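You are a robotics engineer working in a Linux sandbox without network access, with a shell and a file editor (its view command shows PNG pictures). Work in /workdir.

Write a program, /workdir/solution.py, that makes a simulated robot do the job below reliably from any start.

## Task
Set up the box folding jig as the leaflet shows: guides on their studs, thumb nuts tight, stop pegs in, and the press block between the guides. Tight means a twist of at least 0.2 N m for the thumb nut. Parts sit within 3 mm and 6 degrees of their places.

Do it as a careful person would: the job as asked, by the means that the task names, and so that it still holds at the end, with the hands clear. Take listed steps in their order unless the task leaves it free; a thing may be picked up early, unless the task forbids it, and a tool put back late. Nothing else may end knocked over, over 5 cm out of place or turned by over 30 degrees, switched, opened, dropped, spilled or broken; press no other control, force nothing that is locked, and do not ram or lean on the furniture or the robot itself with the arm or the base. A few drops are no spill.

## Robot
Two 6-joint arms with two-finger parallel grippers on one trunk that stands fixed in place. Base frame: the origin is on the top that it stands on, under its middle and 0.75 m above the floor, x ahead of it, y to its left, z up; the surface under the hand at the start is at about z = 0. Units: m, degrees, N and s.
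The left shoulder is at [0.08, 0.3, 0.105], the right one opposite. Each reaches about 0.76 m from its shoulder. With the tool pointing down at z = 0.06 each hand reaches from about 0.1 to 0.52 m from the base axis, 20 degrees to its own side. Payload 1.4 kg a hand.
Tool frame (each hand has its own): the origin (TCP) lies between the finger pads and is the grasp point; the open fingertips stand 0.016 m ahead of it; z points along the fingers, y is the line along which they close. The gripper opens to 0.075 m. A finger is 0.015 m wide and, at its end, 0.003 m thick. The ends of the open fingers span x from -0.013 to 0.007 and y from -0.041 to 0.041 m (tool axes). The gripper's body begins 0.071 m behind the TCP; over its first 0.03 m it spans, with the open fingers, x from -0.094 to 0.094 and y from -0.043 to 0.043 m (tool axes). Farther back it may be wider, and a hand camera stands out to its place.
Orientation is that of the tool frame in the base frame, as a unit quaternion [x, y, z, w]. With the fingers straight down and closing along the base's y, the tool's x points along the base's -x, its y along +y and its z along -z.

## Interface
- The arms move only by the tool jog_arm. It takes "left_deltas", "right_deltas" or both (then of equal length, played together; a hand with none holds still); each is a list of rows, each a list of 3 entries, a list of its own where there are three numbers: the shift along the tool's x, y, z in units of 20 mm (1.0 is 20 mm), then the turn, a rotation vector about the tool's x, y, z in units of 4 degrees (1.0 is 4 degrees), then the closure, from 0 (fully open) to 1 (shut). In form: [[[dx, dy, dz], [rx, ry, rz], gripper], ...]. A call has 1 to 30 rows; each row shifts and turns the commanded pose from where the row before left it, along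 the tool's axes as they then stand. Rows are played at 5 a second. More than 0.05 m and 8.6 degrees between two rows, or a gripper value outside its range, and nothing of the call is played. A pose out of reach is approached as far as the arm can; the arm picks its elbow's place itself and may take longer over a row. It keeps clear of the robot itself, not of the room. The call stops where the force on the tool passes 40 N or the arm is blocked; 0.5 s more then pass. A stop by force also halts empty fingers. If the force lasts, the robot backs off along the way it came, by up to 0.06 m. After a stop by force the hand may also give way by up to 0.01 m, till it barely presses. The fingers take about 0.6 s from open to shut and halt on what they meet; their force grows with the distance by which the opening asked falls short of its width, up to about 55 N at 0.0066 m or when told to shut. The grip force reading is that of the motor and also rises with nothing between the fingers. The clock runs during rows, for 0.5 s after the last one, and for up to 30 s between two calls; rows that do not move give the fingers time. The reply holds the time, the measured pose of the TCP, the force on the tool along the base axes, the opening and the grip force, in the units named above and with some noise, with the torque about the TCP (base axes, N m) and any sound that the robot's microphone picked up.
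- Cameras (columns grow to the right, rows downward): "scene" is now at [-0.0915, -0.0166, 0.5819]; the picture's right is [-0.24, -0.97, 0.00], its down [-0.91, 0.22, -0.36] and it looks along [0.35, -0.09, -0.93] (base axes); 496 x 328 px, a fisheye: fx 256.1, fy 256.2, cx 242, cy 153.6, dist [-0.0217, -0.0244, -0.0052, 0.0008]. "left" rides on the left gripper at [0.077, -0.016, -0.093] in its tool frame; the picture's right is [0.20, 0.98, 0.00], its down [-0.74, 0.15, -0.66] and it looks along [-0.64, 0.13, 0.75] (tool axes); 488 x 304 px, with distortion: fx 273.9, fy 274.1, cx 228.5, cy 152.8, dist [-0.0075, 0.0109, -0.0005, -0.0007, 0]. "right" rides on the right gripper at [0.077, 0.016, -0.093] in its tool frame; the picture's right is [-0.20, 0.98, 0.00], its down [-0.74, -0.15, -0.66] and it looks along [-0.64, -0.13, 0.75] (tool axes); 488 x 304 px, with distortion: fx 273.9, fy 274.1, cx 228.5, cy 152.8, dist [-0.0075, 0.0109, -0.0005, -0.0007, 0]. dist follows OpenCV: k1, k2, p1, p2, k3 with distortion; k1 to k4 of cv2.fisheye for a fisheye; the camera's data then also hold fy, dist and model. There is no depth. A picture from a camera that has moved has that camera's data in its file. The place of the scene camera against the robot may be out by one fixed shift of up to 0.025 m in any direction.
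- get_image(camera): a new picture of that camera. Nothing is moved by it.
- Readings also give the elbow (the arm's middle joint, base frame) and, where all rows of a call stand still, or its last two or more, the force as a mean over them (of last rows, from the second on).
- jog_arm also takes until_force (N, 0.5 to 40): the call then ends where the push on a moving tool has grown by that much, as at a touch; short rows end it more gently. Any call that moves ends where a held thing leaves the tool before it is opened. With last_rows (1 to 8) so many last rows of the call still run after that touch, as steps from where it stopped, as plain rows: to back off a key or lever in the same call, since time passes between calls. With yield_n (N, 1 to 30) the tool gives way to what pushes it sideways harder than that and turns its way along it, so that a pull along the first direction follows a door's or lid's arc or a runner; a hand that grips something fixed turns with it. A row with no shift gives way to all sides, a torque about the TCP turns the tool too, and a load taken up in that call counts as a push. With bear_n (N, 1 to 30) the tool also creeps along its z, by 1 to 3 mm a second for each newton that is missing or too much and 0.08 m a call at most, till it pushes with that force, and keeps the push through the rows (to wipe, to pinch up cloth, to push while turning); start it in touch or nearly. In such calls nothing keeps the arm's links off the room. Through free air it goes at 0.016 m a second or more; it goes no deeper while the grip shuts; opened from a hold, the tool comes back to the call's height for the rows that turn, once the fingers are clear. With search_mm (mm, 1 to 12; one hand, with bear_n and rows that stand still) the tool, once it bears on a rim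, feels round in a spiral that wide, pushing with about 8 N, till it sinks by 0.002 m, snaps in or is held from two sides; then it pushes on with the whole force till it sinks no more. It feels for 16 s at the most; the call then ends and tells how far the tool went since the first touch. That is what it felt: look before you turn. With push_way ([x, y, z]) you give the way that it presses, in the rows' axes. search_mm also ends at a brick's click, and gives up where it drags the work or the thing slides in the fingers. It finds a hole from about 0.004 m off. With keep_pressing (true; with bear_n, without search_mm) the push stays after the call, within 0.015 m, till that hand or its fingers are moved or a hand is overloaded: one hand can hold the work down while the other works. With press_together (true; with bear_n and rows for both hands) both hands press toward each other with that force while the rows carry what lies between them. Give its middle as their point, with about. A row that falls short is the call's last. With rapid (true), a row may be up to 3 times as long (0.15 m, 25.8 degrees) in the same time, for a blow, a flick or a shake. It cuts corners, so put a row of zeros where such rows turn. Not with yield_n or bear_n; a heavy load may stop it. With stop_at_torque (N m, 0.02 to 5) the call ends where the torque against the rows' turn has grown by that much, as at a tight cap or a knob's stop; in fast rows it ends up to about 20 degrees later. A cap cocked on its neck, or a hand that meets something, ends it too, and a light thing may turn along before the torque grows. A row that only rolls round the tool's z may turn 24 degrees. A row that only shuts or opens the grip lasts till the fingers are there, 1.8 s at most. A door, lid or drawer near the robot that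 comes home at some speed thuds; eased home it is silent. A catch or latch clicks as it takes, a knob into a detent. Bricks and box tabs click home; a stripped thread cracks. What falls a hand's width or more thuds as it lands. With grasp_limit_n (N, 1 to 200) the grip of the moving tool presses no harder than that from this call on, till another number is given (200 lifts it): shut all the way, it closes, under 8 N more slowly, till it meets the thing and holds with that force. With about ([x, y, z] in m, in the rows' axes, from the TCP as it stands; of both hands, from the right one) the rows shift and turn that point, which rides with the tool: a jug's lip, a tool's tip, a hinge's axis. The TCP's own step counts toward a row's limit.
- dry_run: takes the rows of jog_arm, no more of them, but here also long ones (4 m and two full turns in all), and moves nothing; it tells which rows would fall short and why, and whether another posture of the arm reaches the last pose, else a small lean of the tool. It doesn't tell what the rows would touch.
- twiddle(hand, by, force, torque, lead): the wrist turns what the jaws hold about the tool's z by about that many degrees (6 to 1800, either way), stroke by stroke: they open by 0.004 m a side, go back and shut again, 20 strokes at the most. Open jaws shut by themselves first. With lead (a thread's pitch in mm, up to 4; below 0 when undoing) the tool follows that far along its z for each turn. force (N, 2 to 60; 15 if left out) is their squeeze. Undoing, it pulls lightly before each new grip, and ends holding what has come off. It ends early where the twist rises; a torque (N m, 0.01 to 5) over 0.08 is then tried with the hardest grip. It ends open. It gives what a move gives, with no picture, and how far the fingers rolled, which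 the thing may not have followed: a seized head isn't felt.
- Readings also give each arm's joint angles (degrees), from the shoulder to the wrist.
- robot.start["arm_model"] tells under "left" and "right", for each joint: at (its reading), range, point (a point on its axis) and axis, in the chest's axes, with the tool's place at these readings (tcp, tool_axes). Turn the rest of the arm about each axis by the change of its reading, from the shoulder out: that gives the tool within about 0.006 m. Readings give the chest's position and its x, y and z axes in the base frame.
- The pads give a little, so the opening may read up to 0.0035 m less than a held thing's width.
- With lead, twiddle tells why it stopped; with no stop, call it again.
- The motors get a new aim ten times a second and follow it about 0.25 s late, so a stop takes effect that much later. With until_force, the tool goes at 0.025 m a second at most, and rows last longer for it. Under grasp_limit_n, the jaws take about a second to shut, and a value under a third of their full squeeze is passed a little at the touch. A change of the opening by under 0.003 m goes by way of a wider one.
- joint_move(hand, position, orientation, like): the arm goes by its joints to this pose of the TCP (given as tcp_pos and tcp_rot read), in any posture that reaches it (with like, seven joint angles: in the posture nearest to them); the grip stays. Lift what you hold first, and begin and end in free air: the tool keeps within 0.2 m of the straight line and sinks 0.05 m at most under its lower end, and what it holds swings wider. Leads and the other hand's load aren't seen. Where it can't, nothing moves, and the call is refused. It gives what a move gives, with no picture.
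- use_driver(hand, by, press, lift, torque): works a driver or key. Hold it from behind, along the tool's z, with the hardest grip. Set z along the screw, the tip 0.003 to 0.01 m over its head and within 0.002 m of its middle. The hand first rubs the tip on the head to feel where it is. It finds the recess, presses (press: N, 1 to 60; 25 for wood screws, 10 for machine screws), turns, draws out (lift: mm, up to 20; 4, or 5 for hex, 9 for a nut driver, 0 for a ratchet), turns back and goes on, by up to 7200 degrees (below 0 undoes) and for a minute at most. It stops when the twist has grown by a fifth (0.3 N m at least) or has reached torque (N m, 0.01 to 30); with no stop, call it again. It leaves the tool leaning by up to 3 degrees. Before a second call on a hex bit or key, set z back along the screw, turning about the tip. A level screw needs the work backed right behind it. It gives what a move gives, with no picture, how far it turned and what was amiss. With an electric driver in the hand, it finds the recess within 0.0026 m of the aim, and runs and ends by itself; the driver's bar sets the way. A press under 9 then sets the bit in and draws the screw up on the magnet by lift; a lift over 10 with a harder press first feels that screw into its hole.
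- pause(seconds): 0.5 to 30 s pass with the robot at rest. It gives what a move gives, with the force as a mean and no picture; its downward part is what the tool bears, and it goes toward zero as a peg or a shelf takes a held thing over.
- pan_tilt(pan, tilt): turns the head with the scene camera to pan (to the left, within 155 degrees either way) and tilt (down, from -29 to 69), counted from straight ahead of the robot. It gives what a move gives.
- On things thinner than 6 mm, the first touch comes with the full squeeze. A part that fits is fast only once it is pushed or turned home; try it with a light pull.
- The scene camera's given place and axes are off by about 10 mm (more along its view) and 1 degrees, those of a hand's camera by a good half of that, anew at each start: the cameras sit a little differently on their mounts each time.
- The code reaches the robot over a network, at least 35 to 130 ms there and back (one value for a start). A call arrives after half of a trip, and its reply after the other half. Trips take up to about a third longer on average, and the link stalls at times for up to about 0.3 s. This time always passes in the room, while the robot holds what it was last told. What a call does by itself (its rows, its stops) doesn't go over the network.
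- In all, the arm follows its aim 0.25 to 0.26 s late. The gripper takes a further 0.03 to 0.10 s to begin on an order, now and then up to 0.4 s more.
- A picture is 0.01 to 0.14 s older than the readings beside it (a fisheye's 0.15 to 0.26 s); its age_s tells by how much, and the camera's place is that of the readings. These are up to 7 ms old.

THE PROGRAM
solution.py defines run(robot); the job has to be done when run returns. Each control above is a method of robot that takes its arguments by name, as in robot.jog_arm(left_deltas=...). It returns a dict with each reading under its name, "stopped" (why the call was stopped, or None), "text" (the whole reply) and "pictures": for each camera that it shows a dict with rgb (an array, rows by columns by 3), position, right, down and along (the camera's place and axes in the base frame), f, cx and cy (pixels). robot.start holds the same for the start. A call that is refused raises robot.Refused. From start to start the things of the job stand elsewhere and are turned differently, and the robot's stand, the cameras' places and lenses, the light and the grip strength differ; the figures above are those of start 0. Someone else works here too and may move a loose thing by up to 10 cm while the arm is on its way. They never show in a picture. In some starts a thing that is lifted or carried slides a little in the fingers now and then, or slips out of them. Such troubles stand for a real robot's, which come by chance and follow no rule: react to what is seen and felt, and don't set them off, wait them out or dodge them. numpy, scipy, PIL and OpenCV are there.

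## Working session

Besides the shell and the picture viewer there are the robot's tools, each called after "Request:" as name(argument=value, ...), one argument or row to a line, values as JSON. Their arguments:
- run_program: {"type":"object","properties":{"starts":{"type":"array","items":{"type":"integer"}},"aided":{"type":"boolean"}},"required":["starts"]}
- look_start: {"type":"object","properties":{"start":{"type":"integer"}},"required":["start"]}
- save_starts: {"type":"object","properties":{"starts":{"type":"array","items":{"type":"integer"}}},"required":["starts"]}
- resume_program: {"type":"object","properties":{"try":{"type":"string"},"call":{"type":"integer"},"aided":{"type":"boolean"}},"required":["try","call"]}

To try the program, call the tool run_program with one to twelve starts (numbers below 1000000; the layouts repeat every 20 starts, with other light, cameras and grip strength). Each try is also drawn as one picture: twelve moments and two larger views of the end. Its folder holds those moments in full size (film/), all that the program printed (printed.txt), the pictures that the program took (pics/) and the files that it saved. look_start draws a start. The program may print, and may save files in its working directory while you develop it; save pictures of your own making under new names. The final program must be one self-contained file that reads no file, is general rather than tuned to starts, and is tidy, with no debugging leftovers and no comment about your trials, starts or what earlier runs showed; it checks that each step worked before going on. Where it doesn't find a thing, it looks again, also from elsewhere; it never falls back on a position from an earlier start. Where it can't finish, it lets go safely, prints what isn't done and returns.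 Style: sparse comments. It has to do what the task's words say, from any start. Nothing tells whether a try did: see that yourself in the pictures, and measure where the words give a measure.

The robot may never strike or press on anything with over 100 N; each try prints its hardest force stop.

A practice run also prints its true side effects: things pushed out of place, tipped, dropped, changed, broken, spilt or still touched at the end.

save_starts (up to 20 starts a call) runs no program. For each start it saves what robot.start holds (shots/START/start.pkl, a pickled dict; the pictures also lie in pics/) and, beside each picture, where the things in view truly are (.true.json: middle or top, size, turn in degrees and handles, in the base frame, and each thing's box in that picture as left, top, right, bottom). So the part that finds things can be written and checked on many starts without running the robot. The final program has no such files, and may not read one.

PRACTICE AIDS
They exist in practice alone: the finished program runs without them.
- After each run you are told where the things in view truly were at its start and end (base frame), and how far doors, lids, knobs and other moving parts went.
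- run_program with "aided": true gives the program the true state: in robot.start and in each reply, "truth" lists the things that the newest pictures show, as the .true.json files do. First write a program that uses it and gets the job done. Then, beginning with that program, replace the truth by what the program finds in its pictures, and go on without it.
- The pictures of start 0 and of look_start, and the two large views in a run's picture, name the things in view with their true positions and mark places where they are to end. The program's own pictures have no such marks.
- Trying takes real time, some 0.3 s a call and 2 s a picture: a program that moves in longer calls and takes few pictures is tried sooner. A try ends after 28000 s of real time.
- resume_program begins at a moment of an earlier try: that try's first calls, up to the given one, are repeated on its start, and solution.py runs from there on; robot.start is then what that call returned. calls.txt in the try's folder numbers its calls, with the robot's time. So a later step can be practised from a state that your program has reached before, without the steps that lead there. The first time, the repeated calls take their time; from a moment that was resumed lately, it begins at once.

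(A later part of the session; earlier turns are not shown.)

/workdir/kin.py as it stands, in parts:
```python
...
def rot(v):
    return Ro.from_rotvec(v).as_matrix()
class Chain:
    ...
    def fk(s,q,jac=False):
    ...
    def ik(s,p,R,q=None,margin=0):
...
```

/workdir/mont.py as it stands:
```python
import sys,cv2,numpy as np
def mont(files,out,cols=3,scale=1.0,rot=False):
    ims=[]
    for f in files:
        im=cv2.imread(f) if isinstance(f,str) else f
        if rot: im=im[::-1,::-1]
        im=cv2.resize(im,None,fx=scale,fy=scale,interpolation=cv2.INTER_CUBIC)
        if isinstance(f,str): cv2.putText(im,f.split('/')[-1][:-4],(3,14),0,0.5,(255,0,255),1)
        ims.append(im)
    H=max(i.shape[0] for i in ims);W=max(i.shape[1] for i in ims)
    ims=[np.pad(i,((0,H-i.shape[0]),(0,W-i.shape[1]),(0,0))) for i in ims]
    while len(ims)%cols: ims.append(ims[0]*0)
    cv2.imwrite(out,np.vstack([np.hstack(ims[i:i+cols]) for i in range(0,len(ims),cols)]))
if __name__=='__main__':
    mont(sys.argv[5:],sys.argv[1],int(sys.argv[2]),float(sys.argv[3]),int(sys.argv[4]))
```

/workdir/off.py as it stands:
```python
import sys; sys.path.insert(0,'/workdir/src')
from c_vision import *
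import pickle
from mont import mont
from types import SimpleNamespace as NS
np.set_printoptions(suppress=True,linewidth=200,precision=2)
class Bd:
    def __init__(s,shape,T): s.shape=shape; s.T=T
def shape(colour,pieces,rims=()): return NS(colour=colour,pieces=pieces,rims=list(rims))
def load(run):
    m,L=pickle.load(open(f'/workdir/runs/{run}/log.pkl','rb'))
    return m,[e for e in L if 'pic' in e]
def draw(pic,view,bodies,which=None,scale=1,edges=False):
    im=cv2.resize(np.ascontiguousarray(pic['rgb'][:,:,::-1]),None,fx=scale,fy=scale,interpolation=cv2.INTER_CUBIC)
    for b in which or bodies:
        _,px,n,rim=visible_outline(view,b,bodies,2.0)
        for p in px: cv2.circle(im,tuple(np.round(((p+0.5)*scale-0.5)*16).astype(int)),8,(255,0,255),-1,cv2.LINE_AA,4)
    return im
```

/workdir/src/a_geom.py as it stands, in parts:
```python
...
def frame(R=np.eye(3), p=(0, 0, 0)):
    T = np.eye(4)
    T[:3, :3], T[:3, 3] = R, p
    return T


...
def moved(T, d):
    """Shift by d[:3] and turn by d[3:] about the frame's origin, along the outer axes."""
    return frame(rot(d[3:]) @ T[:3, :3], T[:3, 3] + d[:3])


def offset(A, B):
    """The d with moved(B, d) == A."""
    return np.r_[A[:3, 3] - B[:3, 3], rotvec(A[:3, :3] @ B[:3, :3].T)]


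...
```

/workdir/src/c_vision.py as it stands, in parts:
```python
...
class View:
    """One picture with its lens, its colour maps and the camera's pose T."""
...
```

View /tmp/b.png

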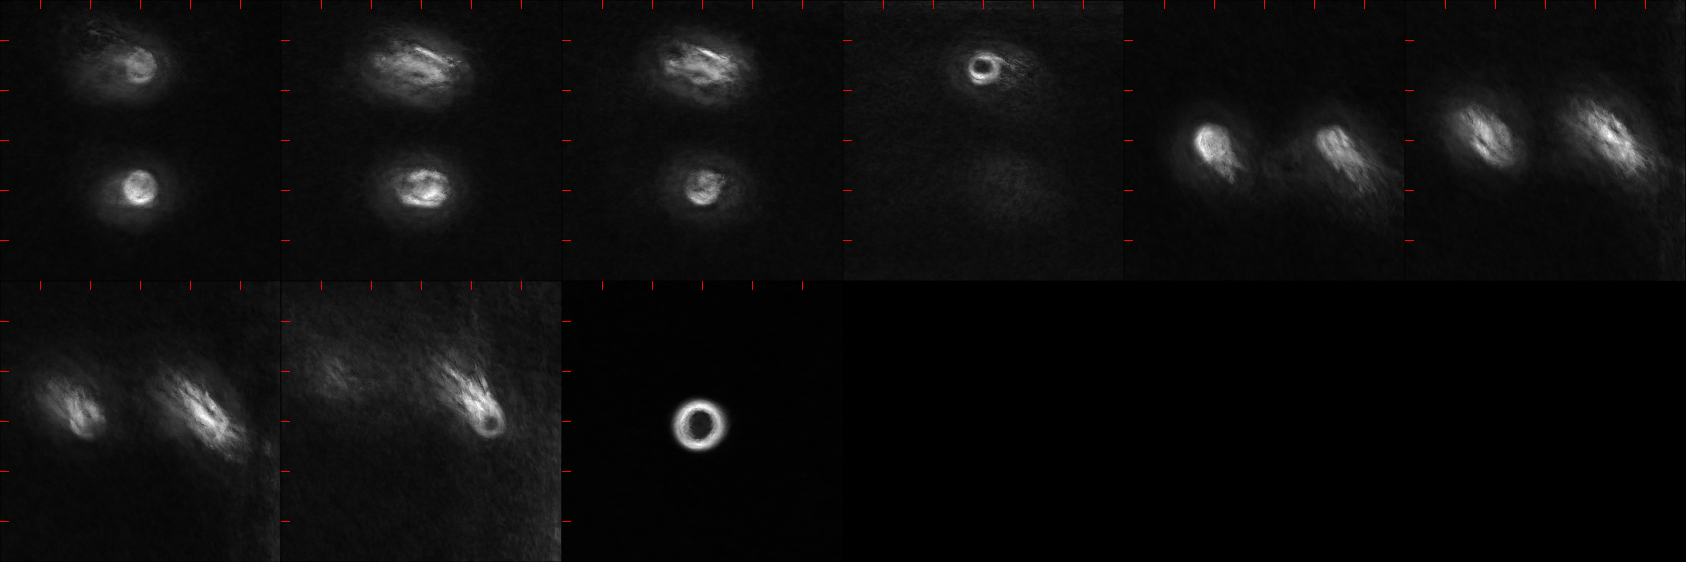

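```bash
cd /workdir; cat > an2.py <<'E'
from off import *
from kin import Chain
from scipy.optimize import least_squares
TH,R=pickle.load(open('ba.pkl','rb'))
def gravity(P,A,p):
    # lever features per joint: torque of unit masses at elbow, wrist, tool
    pts=[P[2],P[3],0.4*p+0.6*P[5]]
    return np.array([[np.cross(m-P[j],-Z)@A[j] if j<=k else 0 for m,k in zip(pts,(1,2,5))] for j in range(6)])
for run,V,BT in R:
  m,L=pickle.load(open(f'runs/{run}/log.pkl','rb')); P=[e for e in L if 'pic' in e]
  for h in ('left','right'):
    c=Chain(m[h],np.array([0,0,0.105])); rows=[]
    for i,T in V:
        e=P[i]
        if e['cam']!=h: continue
        k=[j for j,x in enumerate(L) if x is e][0]
        q=np.radians(np.array(e[h+'_joint angles'])[c.k]); qc,_=c.ik(*e['cmd'],q=q); qp=np.radians(np.array(L[k-2][h+'_joint angles'])[c.k])
        v=View(e['pic']); tool=frame(Rotation.from_quat(e[h+'_tcp_rot']).as_matrix(),e[h+'_tcp_pos'])
        p,Rr,J,PP,A=c.fk(q,True)
        rows.append(NS(i=i,q=q,T=T,M=inv(tool)@v.T,lag=qc-q,dq=q-qp,G=gravity(PP,A,p)))
    M0=rows[0].M
    def model(x,r,use):
        d=x[6:12].copy()
        if 'g' in use: d=d+x[12:18]*(r.G@[1.0,1.0,0.8]/0.3)
        if 'b' in use: d=d+x[18:24]*np.tanh(r.dq/0.01)
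        if 's' in use: d=d+x[24:30]*(r.q-c.at)
        p,Rr=c.fk(r.q+d); T=frame(Rr,p)@moved(M0,x[:6])
        if 'B' in use: T=frame(rot(x[33:36]),x[30:33])@T
        return T
    for use in ('','g','b','gb','gbs','gbB','gbsB'):
        def f(x):
            o=np.array([offset(r.T,model(x,r,use)) for r in rows])*([1000]*3+[57.3*3]*3)
            return np.r_[o.ravel(),x[:3]/0.005,x[3:6]/0.01,x[6:30]/0.05,x[30:36]/0.01]
        s=least_squares(f,np.zeros(36),loss='soft_l1'); o=s.fun[:len(rows)*6].reshape(-1,6)/([1]*3+[3]*3)
        print(run,h,use.ljust(5),'rms',o.std(0))
        if use in('gb','gbsB'): print('     mount',s.x[:6]*([1000]*3+[57.3]*3),'off',s.x[6:12]*57.3,'g',s.x[12:18]*57.3,'b',s.x[18:24]*57.3,'\n     s',s.x[24:30]*100,'B',s.x[30:]*([1000]*3+[57.3]*3))
E
time python3 an2.py
```

```text
006_start7 left       rms [1.38 2.94 1.94 0.45 0.32 0.21]
006_start7 left g     rms [1.5  2.93 1.61 0.48 0.31 0.21]
006_start7 left b     rms [1.21 2.64 1.63 0.42 0.25 0.16]
006_start7 left gb    rms [1.28 2.62 1.33 0.44 0.28 0.15]
     mount [-5.    4.84  4.73 -0.1  -0.21 -0.04] off [ 0.77  2.35 -0.77  0.69  2.59 -1.29] g [ 0.   -0.28  0.11 -1.32  0.58 -0.02] b [-0.23 -0.16  0.02 -0.17 -0.07 -0.17] 
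     s [0. 0. 0. 0. 0. 0.] B [0. 0. 0. 0. 0. 0.]
006_start7 left gbs   rms [0.72 1.24 1.35 0.44 0.29 0.36]
006_start7 left gbB   rms [0.68 1.1  1.06 0.31 0.23 0.12]
006_start7 left gbsB  rms [0.67 1.09 1.05 0.31 0.23 0.11]
     mount [-4.63  4.67  8.64 -0.03 -0.28 -0.04] off [ 0.65 -0.32  0.69  1.88  2.26 -1.26] g [ 0.    0.35 -0.22 -0.27 -0.43  0.35] b [-0.15 -0.1  -0.01 -0.18 -0.12 -0.14] 
     s [-0.01 -1.13 -0.2  -1.2  -0.43  0.05] B [10.59 -1.92 -5.96  0.17 -0.99 -0.16]
006_start7 right       rms [4.15 7.31 3.18 0.34 0.41 0.22]
006_start7 right g     rms [2.5  6.22 3.62 0.48 0.59 0.22]
006_start7 right b     rms [3.81 7.28 2.51 0.37 0.4  0.15]
006_start7 right gb    rms [2.23 6.19 2.89 0.49 0.57 0.16]
     mount [  2.03   0.7  -31.2    0.18  -1.02   0.09] off [  2.83  -5.07  17.56 -14.66   0.79   5.  ] g [ 0.    0.92 -4.02 -1.42 -2.21 -0.07] b [-0.1  -0.39 -0.66 -0.49 -0.11 -0.06] 
     s [0. 0. 0. 0. 0. 0.] B [0. 0. 0. 0. 0. 0.]
006_start7 right gbs   rms [3.02 4.29 2.21 0.61 0.73 0.32]
006_start7 right gbB   rms [0.62 0.86 0.58 0.22 0.18 0.12]
006_start7 right gbsB  rms [0.63 0.84 0.59 0.22 0.18 0.11]
     mount [ 2.39  2.21  2.59  0.4  -0.76  0.03] off [ 0.54 -0.53 -1.31 -5.8  -0.24  2.7 ] g [ 0.    0.25  0.32 -0.93  1.02  0.72] b [-0.15  0.03 -0.07 -0.13 -0.11 -0.13] 
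     s [-0.04 -0.27 -0.11 -0.08 -0.56  0.07] B [-24.95  -4.54  -6.94  -0.44  -0.37  -0.16]
006_start13 left       rms [1.27 1.78 2.05 0.42 0.38 0.29]
006_start13 left g     rms [1.21 1.78 2.05 0.41 0.38 0.29]
006_start13 left b     rms [1.06 1.62 1.84 0.37 0.33 0.21]
006_start13 left gb    rms [1.03 1.62 1.82 0.36 0.32 0.21]
     mount [ 0.87  0.82 -7.09  0.29 -0.09  0.03] off [-0.07  0.07 -0.29  0.29 -0.46 -1.42] g [ 0.    0.15 -0.01 -0.06  0.9   0.59] b [-0.17 -0.13 -0.01 -0.22 -0.14 -0.18] 
     s [0. 0. 0. 0. 0. 0.] B [0. 0. 0. 0. 0. 0.]
006_start13 left gbs   rms [0.93 1.46 1.83 0.37 0.32 0.23]
006_start13 left gbB   rms [0.98 1.4  1.66 0.33 0.32 0.2 ]
006_start13 left gbsB  rms [0.97 1.4  1.67 0.33 0.32 0.2 ]
     mount [ 0.9   0.8  -6.38  0.3  -0.14  0.03] off [-0.24 -0.05 -0.54  1.22 -0.84 -1.54] g [-0.    0.15 -0.08 -0.49 -0.13  0.66] b [-0.15 -0.06 -0.02 -0.22 -0.16 -0.17] 
     s [ 0.    0.05 -0.05 -1.09 -0.84  0.04] B [ 3.63  0.2  -6.69  0.29 -0.61 -0.05]
006_start13 right       rms [2.02 3.93 5.36 0.43 0.37 0.26]
006_start13 right g     rms [1.61 4.11 2.91 0.48 0.58 0.26]
006_start13 right b     rms [2.05 4.18 4.46 0.43 0.37 0.18]
006_start13 right gb    rms [1.48 4.12 2.75 0.46 0.52 0.19]
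     mount [-7.24  3.59 -7.35 -0.01 -0.7   0.01] off [ 2.42 -4.42 10.29 -8.03  1.99  5.29] g [ 0.    0.92 -2.27 -1.37 -1.93  0.41] b [-0.11 -0.32 -0.44 -0.37 -0.07 -0.08] 
     s [0. 0. 0. 0. 0. 0.] B [0. 0. 0. 0. 0. 0.]
006_start13 right gbs   rms [1.99 2.83 2.06 0.52 0.59 0.3 ]
006_start13 right gbB   rms [0.73 0.97 0.82 0.29 0.2  0.14]
006_start13 right gbsB  rms [0.77 0.92 0.83 0.29 0.2  0.14]
     mount [-6.64  4.66  7.53  0.17 -0.44 -0.02] off [ 0.81  0.07 -1.2  -3.73  0.87  3.61] g [ 0.    0.26  0.51 -0.69  1.12  0.72] b [-0.16 -0.02 -0.06 -0.11 -0.09 -0.12] 
     s [-0.14 -0.36 -0.19 -0.32 -0.54  0.07] B [-14.44  -3.2   -7.48  -0.43  -1.01  -0.13]
real	2m28.415s
user	2m39.763s
sys	0m0.216s
```

```bash
cd /workdir; ls; ls src runs; cat kin.py; cat dev0.py
```

```text
__pycache__
an1.py
an2.py
ba.pkl
ba.py
ba2.py
dev0.py
kin.py
mont.py
off.py
pics
runs
shots
solution.py
src
start0
t1.py
t2.py
t3.py
runs:
002_start1
003_start15
004_start7
005_start7
006_start13
006_start7

src:
a_geom.py
c_vision.py
import numpy as np, pickle
from scipy.spatial.transform import Rotation as Ro
DOWN=np.diag([-1.,1,-1])
def rot(v):
    return Ro.from_rotvec(v).as_matrix()
class Chain:
    def __init__(s,m,chest):
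        k=[i for i in range(7) if np.any(m['axis'][i])]
        s.k=k
        s.at=np.radians(np.array(m['at'])[k]); s.rng=np.radians(np.array(m['range'])[k])
        s.pt=np.array(m['point'])[k]+chest; s.ax=np.array(m['axis'])[k]; s.ax/=np.linalg.norm(s.ax,axis=1)[:,None]
        s.tcp=np.array(m['tcp'])+chest; s.R=Ro.from_matrix(np.array(m['tool_axes']).T).as_matrix()
    def fk(s,q,jac=False):
        R=np.eye(3);t=np.zeros(3);P=[];A=[]
        for i in range(6):
            P.append(R@s.pt[i]+t);A.append(R@s.ax[i])
            Q=rot(s.ax[i]*(q[i]-s.at[i]))
            t=t+R@(s.pt[i]-Q@s.pt[i]);R=R@Q
        p=R@s.tcp+t;R=R@s.R
        if not jac: return p,R
        P=np.array(P);A=np.array(A)
        return p,R,np.vstack([np.cross(A,p-P).T,A.T]),P,A
    def ik(s,p,R,q=None,margin=0):
        if q is None:
            q=s.at.copy(); q[0]=np.arctan2(p[1]-s.pt[0][1],p[0]-s.pt[0][0])*s.ax[0][2]
        q=q.copy()
        for it in range(60):
            p1,R1,J,_,_=s.fk(q,True)
            e=np.r_[p-p1,0.2*Ro.from_matrix(R@R1.T).as_rotvec()]
            if np.linalg.norm(e)<1e-5: break
            J[3:]*=0.2
            dq=np.linalg.solve(J.T@J+1e-5*np.eye(6),J.T@e)
            q=np.clip(q+dq*min(1,0.4/np.abs(dq).max()),s.rng[:,0]+margin,s.rng[:,1]-margin)
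        return q,np.linalg.norm(e)
if __name__=='__main__':
    d=pickle.load(open('shots/15/start.pkl','rb'))
    C={h:Chain(d['arm_model'][h],np.array(d['chest position'])) for h in ('left','right')}
    L=pickle.load(open('runs/003_start15/log.pkl','rb'))
    for r in []:
        for h in C:
            q=np.radians(np.array(r[h+'_joint angles'])[C[h].k]); p,R=C[h].fk(q)
            print(h,np.round((p-r[h+'_tcp_pos'])*1000,1),np.round(np.degrees(Ro.from_matrix(R@Ro.from_quat(r[h+'_tcp_rot']).as_matrix().T).as_rotvec()),2),r[h+'_joint angles'],end=' | ')
        print()
    c=C['left']
    for tilt in (0,5,10,20,30,45):
      out=[]
      for z in (0.02,0.035,0.05,0.065,0.08,0.1,0.12,0.15):
        ok=[r for r in np.arange(0.08,0.75,0.005) if c.ik(np.array([0.06+r,0.3,z]),rot([0,-np.radians(tilt),0])@DOWN)[1]<1e-4]
        out.append((z,round(float(min(ok)),3),round(float(max(ok)),3)))
      print(tilt,out)
import numpy as np, pickle
from scipy.spatial.transform import Rotation as Ro
from kin import *
class D:
    def __init__(s,robot):
        s.r=robot; s.st=dict(robot.start); s.LOG=[]; s.g={'left':0.,'right':0.}
        s.C={h:Chain(s.st['arm_model'][h],np.array(s.st['chest position'])) for h in s.g}
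        s.cmd={h:s.pose(h) for h in s.g}; s.tag=''
        s.model=s.st['arm_model']
    def pose(s,h): return np.array(s.st[h+'_tcp_pos']), Ro.from_quat(s.st[h+'_tcp_rot']).as_matrix()
    def q(s,h): return np.radians(np.array(s.st[h+'_joint angles'])[s.C[h].k])
    def note(s,r,h):
        s.st.update(r)
        e={k:v for k,v in s.st.items() if k not in('pictures','truth','arm_model')}; e['cmd']=s.cmd[h]; e['hand']=h; e['tag']=s.tag; e['truth']=r.get('truth')
        s.LOG.append(e)
    def jm(s,h,p,R):
        r=s.r.joint_move(hand=h,position=list(map(float,p)),orientation=list(Ro.from_matrix(R).as_quat()))
        s.cmd[h]=(np.array(p,float),R); s.note(r,h); return r
    def move(s,h,p,R,g=None,step=0.025,quiet=False,nmin=1,**kw):
        p=np.array(p,float)
        if g is not None: s.g[h]=g
        p0,R0=s.cmd[h]
        rv=Ro.from_matrix(R0.T@R).as_rotvec()
        n=int(min(30,max(nmin,np.ceil(np.linalg.norm(p-p0)/step),np.ceil(np.degrees(np.linalg.norm(rv))/6))))
        rows=[];Rc=R0
        for i in range(n):
            rows.append([list(Rc.T@(p-p0)/n/0.02),list(np.degrees(rv)/n/4),s.g[h]])
            Rc=Rc@Ro.from_rotvec(rv/n).as_matrix()
        r=s.r.jog_arm(**{h+'_deltas':rows},**kw)
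        s.cmd[h]=(p,R); s.note(r,h)
        p1,R1=s.pose(h)
        bad=[l for l in r['text'].split('\n') if 'reach' in l]
        if not quiet or bad or r['stopped']: print(h,'aim',np.round(p,4),'err mm',np.round((p1-p)*1000,1),'deg',np.round(np.degrees(Ro.from_matrix(R1@R.T).as_rotvec()),2),r['stopped'],r['time_s'],r[h+'_wrist_force'],bad)
        if bad or r['stopped']: s.cmd[h]=s.pose(h)
        return r
    def pic(s,c,h=None):
        s.note(s.r.pause(seconds=0.5),h or c)
        r=s.r.get_image(camera=c)
        e=s.LOG[-1]; e['cam']=c; e['pic']=r['pictures'][c]; e['truth']=r.get('truth')
        return e
    def save(s): pickle.dump((s.model,s.LOG),open('log.pkl','wb'))
def ori(tilt=0,az=0,yaw=None):
    """tilt: fingers lean outward along azimuth az; yaw: heading of the hand"""
    if yaw is None: yaw=az
    a=np.radians(az)
    return rot(np.radians(tilt)*np.array([np.sin(a),-np.cos(a),0]))@rot([0,0,np.radians(yaw)])@DOWN
```

```bash
cd /workdir; cat src/a_geom.py; cat src/c_vision.py
```

```text
import cv2
import numpy as np
from scipy.spatial import ConvexHull
from scipy.spatial.transform import Rotation

MM = 0.001
DEG = np.pi / 180
X, Y, Z = np.eye(3)
DOWN = np.diag([-1.0, 1.0, -1.0])


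# ---------------------------------------------------------------- geometry

def rot(v):
    return cv2.Rodrigues(np.asarray(v, float))[0]


def rotvec(R):
    return Rotation.from_matrix(R).as_rotvec()


def frame(R=np.eye(3), p=(0, 0, 0)):
    T = np.eye(4)
    T[:3, :3], T[:3, 3] = R, p
    return T


def flat(x, y, z, yaw=0.0):
    return frame(rot(Z * yaw), (x, y, z))


def inv(T):
    return frame(T[:3, :3].T, -T[:3, :3].T @ T[:3, 3])


def apply(T, points):
    return np.asarray(points, float) @ T[:3, :3].T + T[:3, 3]


def moved(T, d):
    """Shift by d[:3] and turn by d[3:] about the frame's origin, along the outer axes."""
    return frame(rot(d[3:]) @ T[:3, :3], T[:3, 3] + d[:3])


def offset(A, B):
    """The d with moved(B, d) == A."""
    return np.r_[A[:3, 3] - B[:3, 3], rotvec(A[:3, :3] @ B[:3, :3].T)]


def shifted(T, v):
    return frame(T[:3, :3], T[:3, 3] + v)


def heading(T):
    return np.arctan2(T[1, 0], T[0, 0])


def wrap(a, period=2 * np.pi):
    return (a + period / 2) % period - period / 2


def norm(v):
    return np.linalg.norm(v, axis=-1)


def unit(v):
    return v / (norm(v)[..., None] + 1e-12)


def angle(a, b):
    return np.arccos(np.clip(a @ b, -1, 1))


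def skew(v):
    return np.cross(np.eye(3), v)


class Piece:
    """A convex solid, given by its corners in mm."""

    def __init__(self, corners, colour=None):
        self.points = np.asarray(corners, float) * MM
        self.colour = colour
        hull = ConvexHull(self.points)
        self.facets = hull.equations
        self.planes = self.facets[np.unique(np.round(self.facets, 6), axis=0, return_index=True)[1]]
        self.edges = np.array([(*np.delete(s, k), f, g) for f, s in enumerate(hull.simplices)
                               for k, g in enumerate(hull.neighbors[f])
                               if f < g and self.facets[f, :3] @ self.facets[g, :3] < 1 - 1e-8])
        self.centre = (self.points.min(0) + self.points.max(0)) / 2
        self.radius = norm(self.points - self.centre).max()

    def hit(self, origin, rays):
        """Distance along each ray to the solid, inf where it misses."""
        out = np.full(len(rays), np.inf)
        to = self.centre - origin
        near = np.flatnonzero(to @ to - (rays @ to) ** 2 < self.radius ** 2)
        if len(near):
            rate = rays[near] @ self.planes[:, :3].T
            rate[np.abs(rate) < 1e-12] = 1e-12
            t = -(self.planes[:, :3] @ origin + self.planes[:, 3]) / rate
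            enter = np.where(rate < 0, t, 0).max(1)
            leave = np.where(rate > 0, t, np.inf).min(1)
            out[near] = np.where(enter < leave, enter, np.inf)
        return out

    def gap(self, points):
        """A lower bound of the points' distance from the solid; negative inside."""
        return (points @ self.planes[:, :3].T + self.planes[:, 3]).max(1)


def box(x0, x1, y0, y1, z0, z1):
    return [(x, y, z) for x in (x0, x1) for y in (y0, y1) for z in (z0, z1)]


def lathe(profile, x=0.0, y=0.0, sides=20):
    a = np.arange(sides) * 2 * np.pi / sides
    return np.vstack([np.c_[x + r * np.cos(a), y + r * np.sin(a), np.full(sides, z)] for r, z in profile])


def extrude(profile, width):
    return [(x, y, z) for y in (-width / 2, width / 2) for x, z in profile]
from a_geom import *  # build: drop


# ---------------------------------------------------------------- pictures

def ramp(v, low, high):
    return np.clip((v - low) / (high - low), 0, 1).astype(np.float32)


class View:
    """One picture with its lens, its colour maps and the camera's pose T."""

    def __init__(self, picture):
        self.f = np.array([picture["f"], picture.get("fy", picture["f"])])
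        self.c = np.array([picture["cx"], picture["cy"]])
        self.dist = np.array(picture.get("dist", np.zeros(5)), float)
        self.fisheye = picture.get("model") == "fisheye"
        axes = np.c_[picture["right"], picture["down"], picture["along"]]
        self.T = frame(Rotation.from_matrix(axes).as_matrix(), picture["position"])
        light = cv2.GaussianBlur((picture["rgb"].astype(np.float32) / 255) ** 2.2, (0, 0), 0.7)
        rgb = 255 * light ** (1 / 2.2)
        self.size = np.array(rgb.shape[1::-1])
        few = rgb[::3, ::3].reshape(-1, 3)
        few = few[(np.ptp(few, axis=1) < 0.25 * few.max(1)) & (few.max(1) > 70) & (few.max(1) < 245)]
        if len(few) > 300:
            grey = np.median(few / few.mean(1, keepdims=True), axis=0)
            rgb = rgb / grey.astype(np.float32)
        self.rgb, self.light = rgb, light
        r, g, b = np.moveaxis(rgb, 2, 0)
        total = r + g + b + 20
        warm = (np.minimum(r, g) - b) / total
        redness = (r - g) / total
        self.maps = {
            "green": ramp((g - r) / total, 0.05, 0.11) * ramp((g - b) / total, -0.01, 0.02),
            "blue": ramp((b - r) / total, 0.1, 0.2) * ramp((b - g) / total, 0.03, 0.08),
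            "yellow": ramp(warm + ramp(total, 500, 650) * 0.12, 0.14, 0.2) * ramp(redness, 0.26, 0.2),
            "red": ramp(redness, 0.18, 0.28) * ramp(warm, 0.14, 0.09),
            "wood": ramp((r - b) / total, 0.08, 0.14) * ramp(warm, 0.24, 0.19) * ramp(redness, 0.24, 0.18),
            "grey": ramp(np.ptp(rgb, axis=2) / total, 0.12, 0.06) * ramp(total, 120, 180),
        }

    def lens(self, p):
        """Camera coordinates to pixels."""
        k = self.dist
        if self.fisheye:
            r = np.hypot(p[:, 0], p[:, 1]) + 1e-12
            a = np.arctan2(r, p[:, 2])
            bent = a * (1 + k[0] * a ** 2 + k[1] * a ** 4 + k[2] * a ** 6 + k[3] * a ** 8)
            return p[:, :2] * (np.where(a < 1.35, bent, a) / r)[:, None] * self.f + self.c
        x, y = (p[:, :2] / np.maximum(p[:, 2:], 0.005)).T
        r2 = np.minimum(x * x + y * y, 2.0)
        s = 1 + r2 * (k[0] + r2 * (k[1] + r2 * k[4]))
        near = r2 < 2.0
        u = x * s + near * (2 * k[2] * x * y + k[3] * (r2 + 2 * x * x))
        v = y * s + near * (2 * k[3] * x * y + k[2] * (r2 + 2 * y * y))
        return np.c_[u, v] * self.f + self.c

    def project(self, points):
        return self.lens(apply(inv(self.T), np.atleast_2d(points)))

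    def rays(self, pixels):
        """Unit rays through the pixels, in the base frame."""
        pixels = np.atleast_2d(pixels)
        m = (pixels - self.c) / self.f
        for _ in range(7 if self.fisheye else 3):
            r = norm(m)[:, None] + 1e-12
            d = np.c_[m * np.sin(r) / r, np.cos(r)] if self.fisheye else np.c_[m, np.ones(len(m))]
            m = m + (pixels - self.lens(d)) / self.f
        return unit(d) @ self.T[:3, :3].T

    def on_plane(self, pixels, z):
        rays = self.rays(pixels)
        return self.T[:3, 3] + rays * ((z - self.T[2, 3]) / np.minimum(rays[:, 2], -1e-3))[:, None]

    def inside(self, pixels, border=0):
        return np.all((pixels >= border) & (pixels <= self.size - 1 - border), axis=-1)

    def sample(self, image, pixels):
        grid = np.ascontiguousarray(pixels.reshape(len(pixels), -1, 2), np.float32)
        out = cv2.remap(image, grid, None, cv2.INTER_LINEAR, borderMode=cv2.BORDER_REPLICATE)
        return out.reshape(pixels.shape[:-1] + image.shape[2:])


def cast(view, bodies, pixels):
    """For each pixel the index of the nearest body (-1: none) and its distance."""
    rays = view.rays(pixels)
    depth = np.full(len(rays), np.inf)
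    index = np.full(len(rays), -1)
    for i, body in enumerate(bodies):
        eye = apply(inv(body.T), view.T[:3, 3])
        local = rays @ body.T[:3, :3]
        for piece in body.shape.pieces:
            t = piece.hit(eye, local)
            index[t < depth] = i
            depth = np.minimum(depth, t)
    return index, depth


def outline(view, body, spacing):
    """Samples along a body's contours and the rims of its holes.

    Gives the points (body frame), pixels, outward normals in the picture and a rim flag.
    """
    eye = apply(inv(body.T), view.T[:3, 3])
    to_camera = inv(view.T) @ body.T
    starts, ends, inner, rim = [], [], [], []
    for piece in body.shape.pieces:
        if piece.colour:
            front = piece.facets[:, :3] @ eye + piece.facets[:, 3] > 0
            e = piece.edges[front[piece.edges[:, 2]] != front[piece.edges[:, 3]]]
            starts.append(piece.points[e[:, 0]])
            ends.append(piece.points[e[:, 1]])
            inner.append(np.tile(piece.points.mean(0), (len(e), 1)))
            rim += [False] * len(e)
    for ring, side in body.shape.rims:
        centre = ring.mean(0)
        if side * unit(eye - centre)[2] > 0.35:
            starts.append(ring)
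            ends.append(np.roll(ring, 1, 0))
            inner.append(2 * ring - centre)
            rim += [True] * len(ring)
    if not rim:
        return np.zeros((0, 3)), np.zeros((0, 2)), np.zeros((0, 2)), np.zeros(0, bool)
    a, b, inner, rim = np.vstack(starts), np.vstack(ends), np.vstack(inner), np.array(rim)
    reach = np.maximum(np.minimum(norm(a - eye), norm(b - eye)), 0.06)
    length = np.r_[0, np.cumsum(np.minimum(norm(np.cross(a - eye, b - eye)) / reach ** 2, 3) * view.f[0])]
    s = np.arange(spacing / 2, length[-1], spacing)
    i = np.searchsorted(length, s) - 1
    points = a[i] + (b - a)[i] * ((s - length[i]) / (length[i + 1] - length[i]))[:, None]
    seen = apply(to_camera, points)
    pixels = view.lens(seen)
    along = unit(view.lens(apply(to_camera, points + 1e-4 * unit(b - a)[i])) - pixels)
    normals = np.c_[along[:, 1], -along[:, 0]]
    inward = view.lens(apply(to_camera, points + 1e-4 * unit(inner[i] - points))) - pixels
    normals *= -np.sign((normals * inward).sum(1))[:, None]
    keep = (seen[:, 2] > 0.02) & view.inside(pixels, 4)
    return points[keep], pixels[keep], normals[keep], rim[i][keep]


def visible_outline(view, body, bodies, spacing=3.0):
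    """The outline's samples that nothing hides and that stand out from their background."""
    points, pixels, normals, rim = outline(view, body, spacing)
    if not len(points):
        return points, pixels, normals, rim
    steps = np.array([-3.0, -0.7, 0.7, 3.5])
    probes = pixels[:, None] + normals[:, None] * steps[:, None]
    index, depth = (v.reshape(-1, 4) for v in cast(view, bodies, probes.reshape(-1, 2)))
    own = index == bodies.index(body)
    colours = np.array([b.shape.colour for b in bodies] + [""])[index]
    distance = norm(apply(body.T, points) - view.T[:3, 3])
    clean = own[:, 0] & own[:, 1] & (depth[:, 1] > distance - 0.02) & (depth[:, 2:].min(1) > distance - 0.01)
    alike = (colours[:, 2:] == body.shape.colour).any(1)
    keep = clean & np.where(rim, own.all(1) & (depth[:, 1] > distance - 0.003), ~alike)
    return points[keep], pixels[keep], normals[keep], rim[keep]


def find_edges(view, colour, pixels, normals, rim, reach):
    """How far along its normal each sample's edge lies in the picture; nan where none is seen."""
    rows = np.arange(len(pixels))
    tangents = np.c_[-normals[:, 1], normals[:, 0]]

    def profile(image, at):
        centre = pixels[:, None] + normals[:, None] * at[..., None]
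        return sum(view.sample(image, centre + k * tangents[:, None]) for k in (-1, 0, 1)) / 3

    shift, ok = np.zeros(len(pixels)), np.ones(len(pixels), bool)
    if colour in view.maps:
        at = np.arange(-reach - 3, reach + 3.1)
        member = profile(view.maps[colour], at[None])
        score = (member[:, :-6] + member[:, 1:-5] - member[:, 5:-1] - member[:, 6:]) / 2
        sharp = score + 0.3 * (member[:, 2:-4] - member[:, 4:-2])
        best = np.argmax(sharp - 0.35 * np.abs(at[3:-3]) / reach, axis=1)
        shift = np.where(rim, 0, at[3:-3][best])
        ok = np.where(rim, reach <= 4, score[rows, best] > 0.5)
        width = 2.0
    else:
        width = float(reach)
    at = np.arange(-width - 1, width + 1.1, 0.5)
    rgb = profile(view.light, shift[:, None] + at)
    if colour in view.maps:
        contrast = unit(rgb[:, :2].mean(1) - rgb[:, -2:].mean(1))
        level = (rgb * contrast[:, None]).sum(2)
    else:
        level = -rgb.sum(2) / np.sqrt(3)
    slope = (level[:, :-2] - level[:, 2:]) / (norm(rgb).mean(1, keepdims=True) + 0.02)
    k = np.argmax(slope[:, 1:-1], axis=1) + 1
    left, mid, right = slope[rows, k - 1], slope[rows, k], slope[rows, k + 1]
    ok &= (mid > 0.05) & (mid >= left) & (mid >= right)
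    peak = at[k + 1] + 0.25 * (right - left) / np.maximum(2 * mid - left - right, 1e-6)
    return np.where(ok, shift + peak, np.nan)
```

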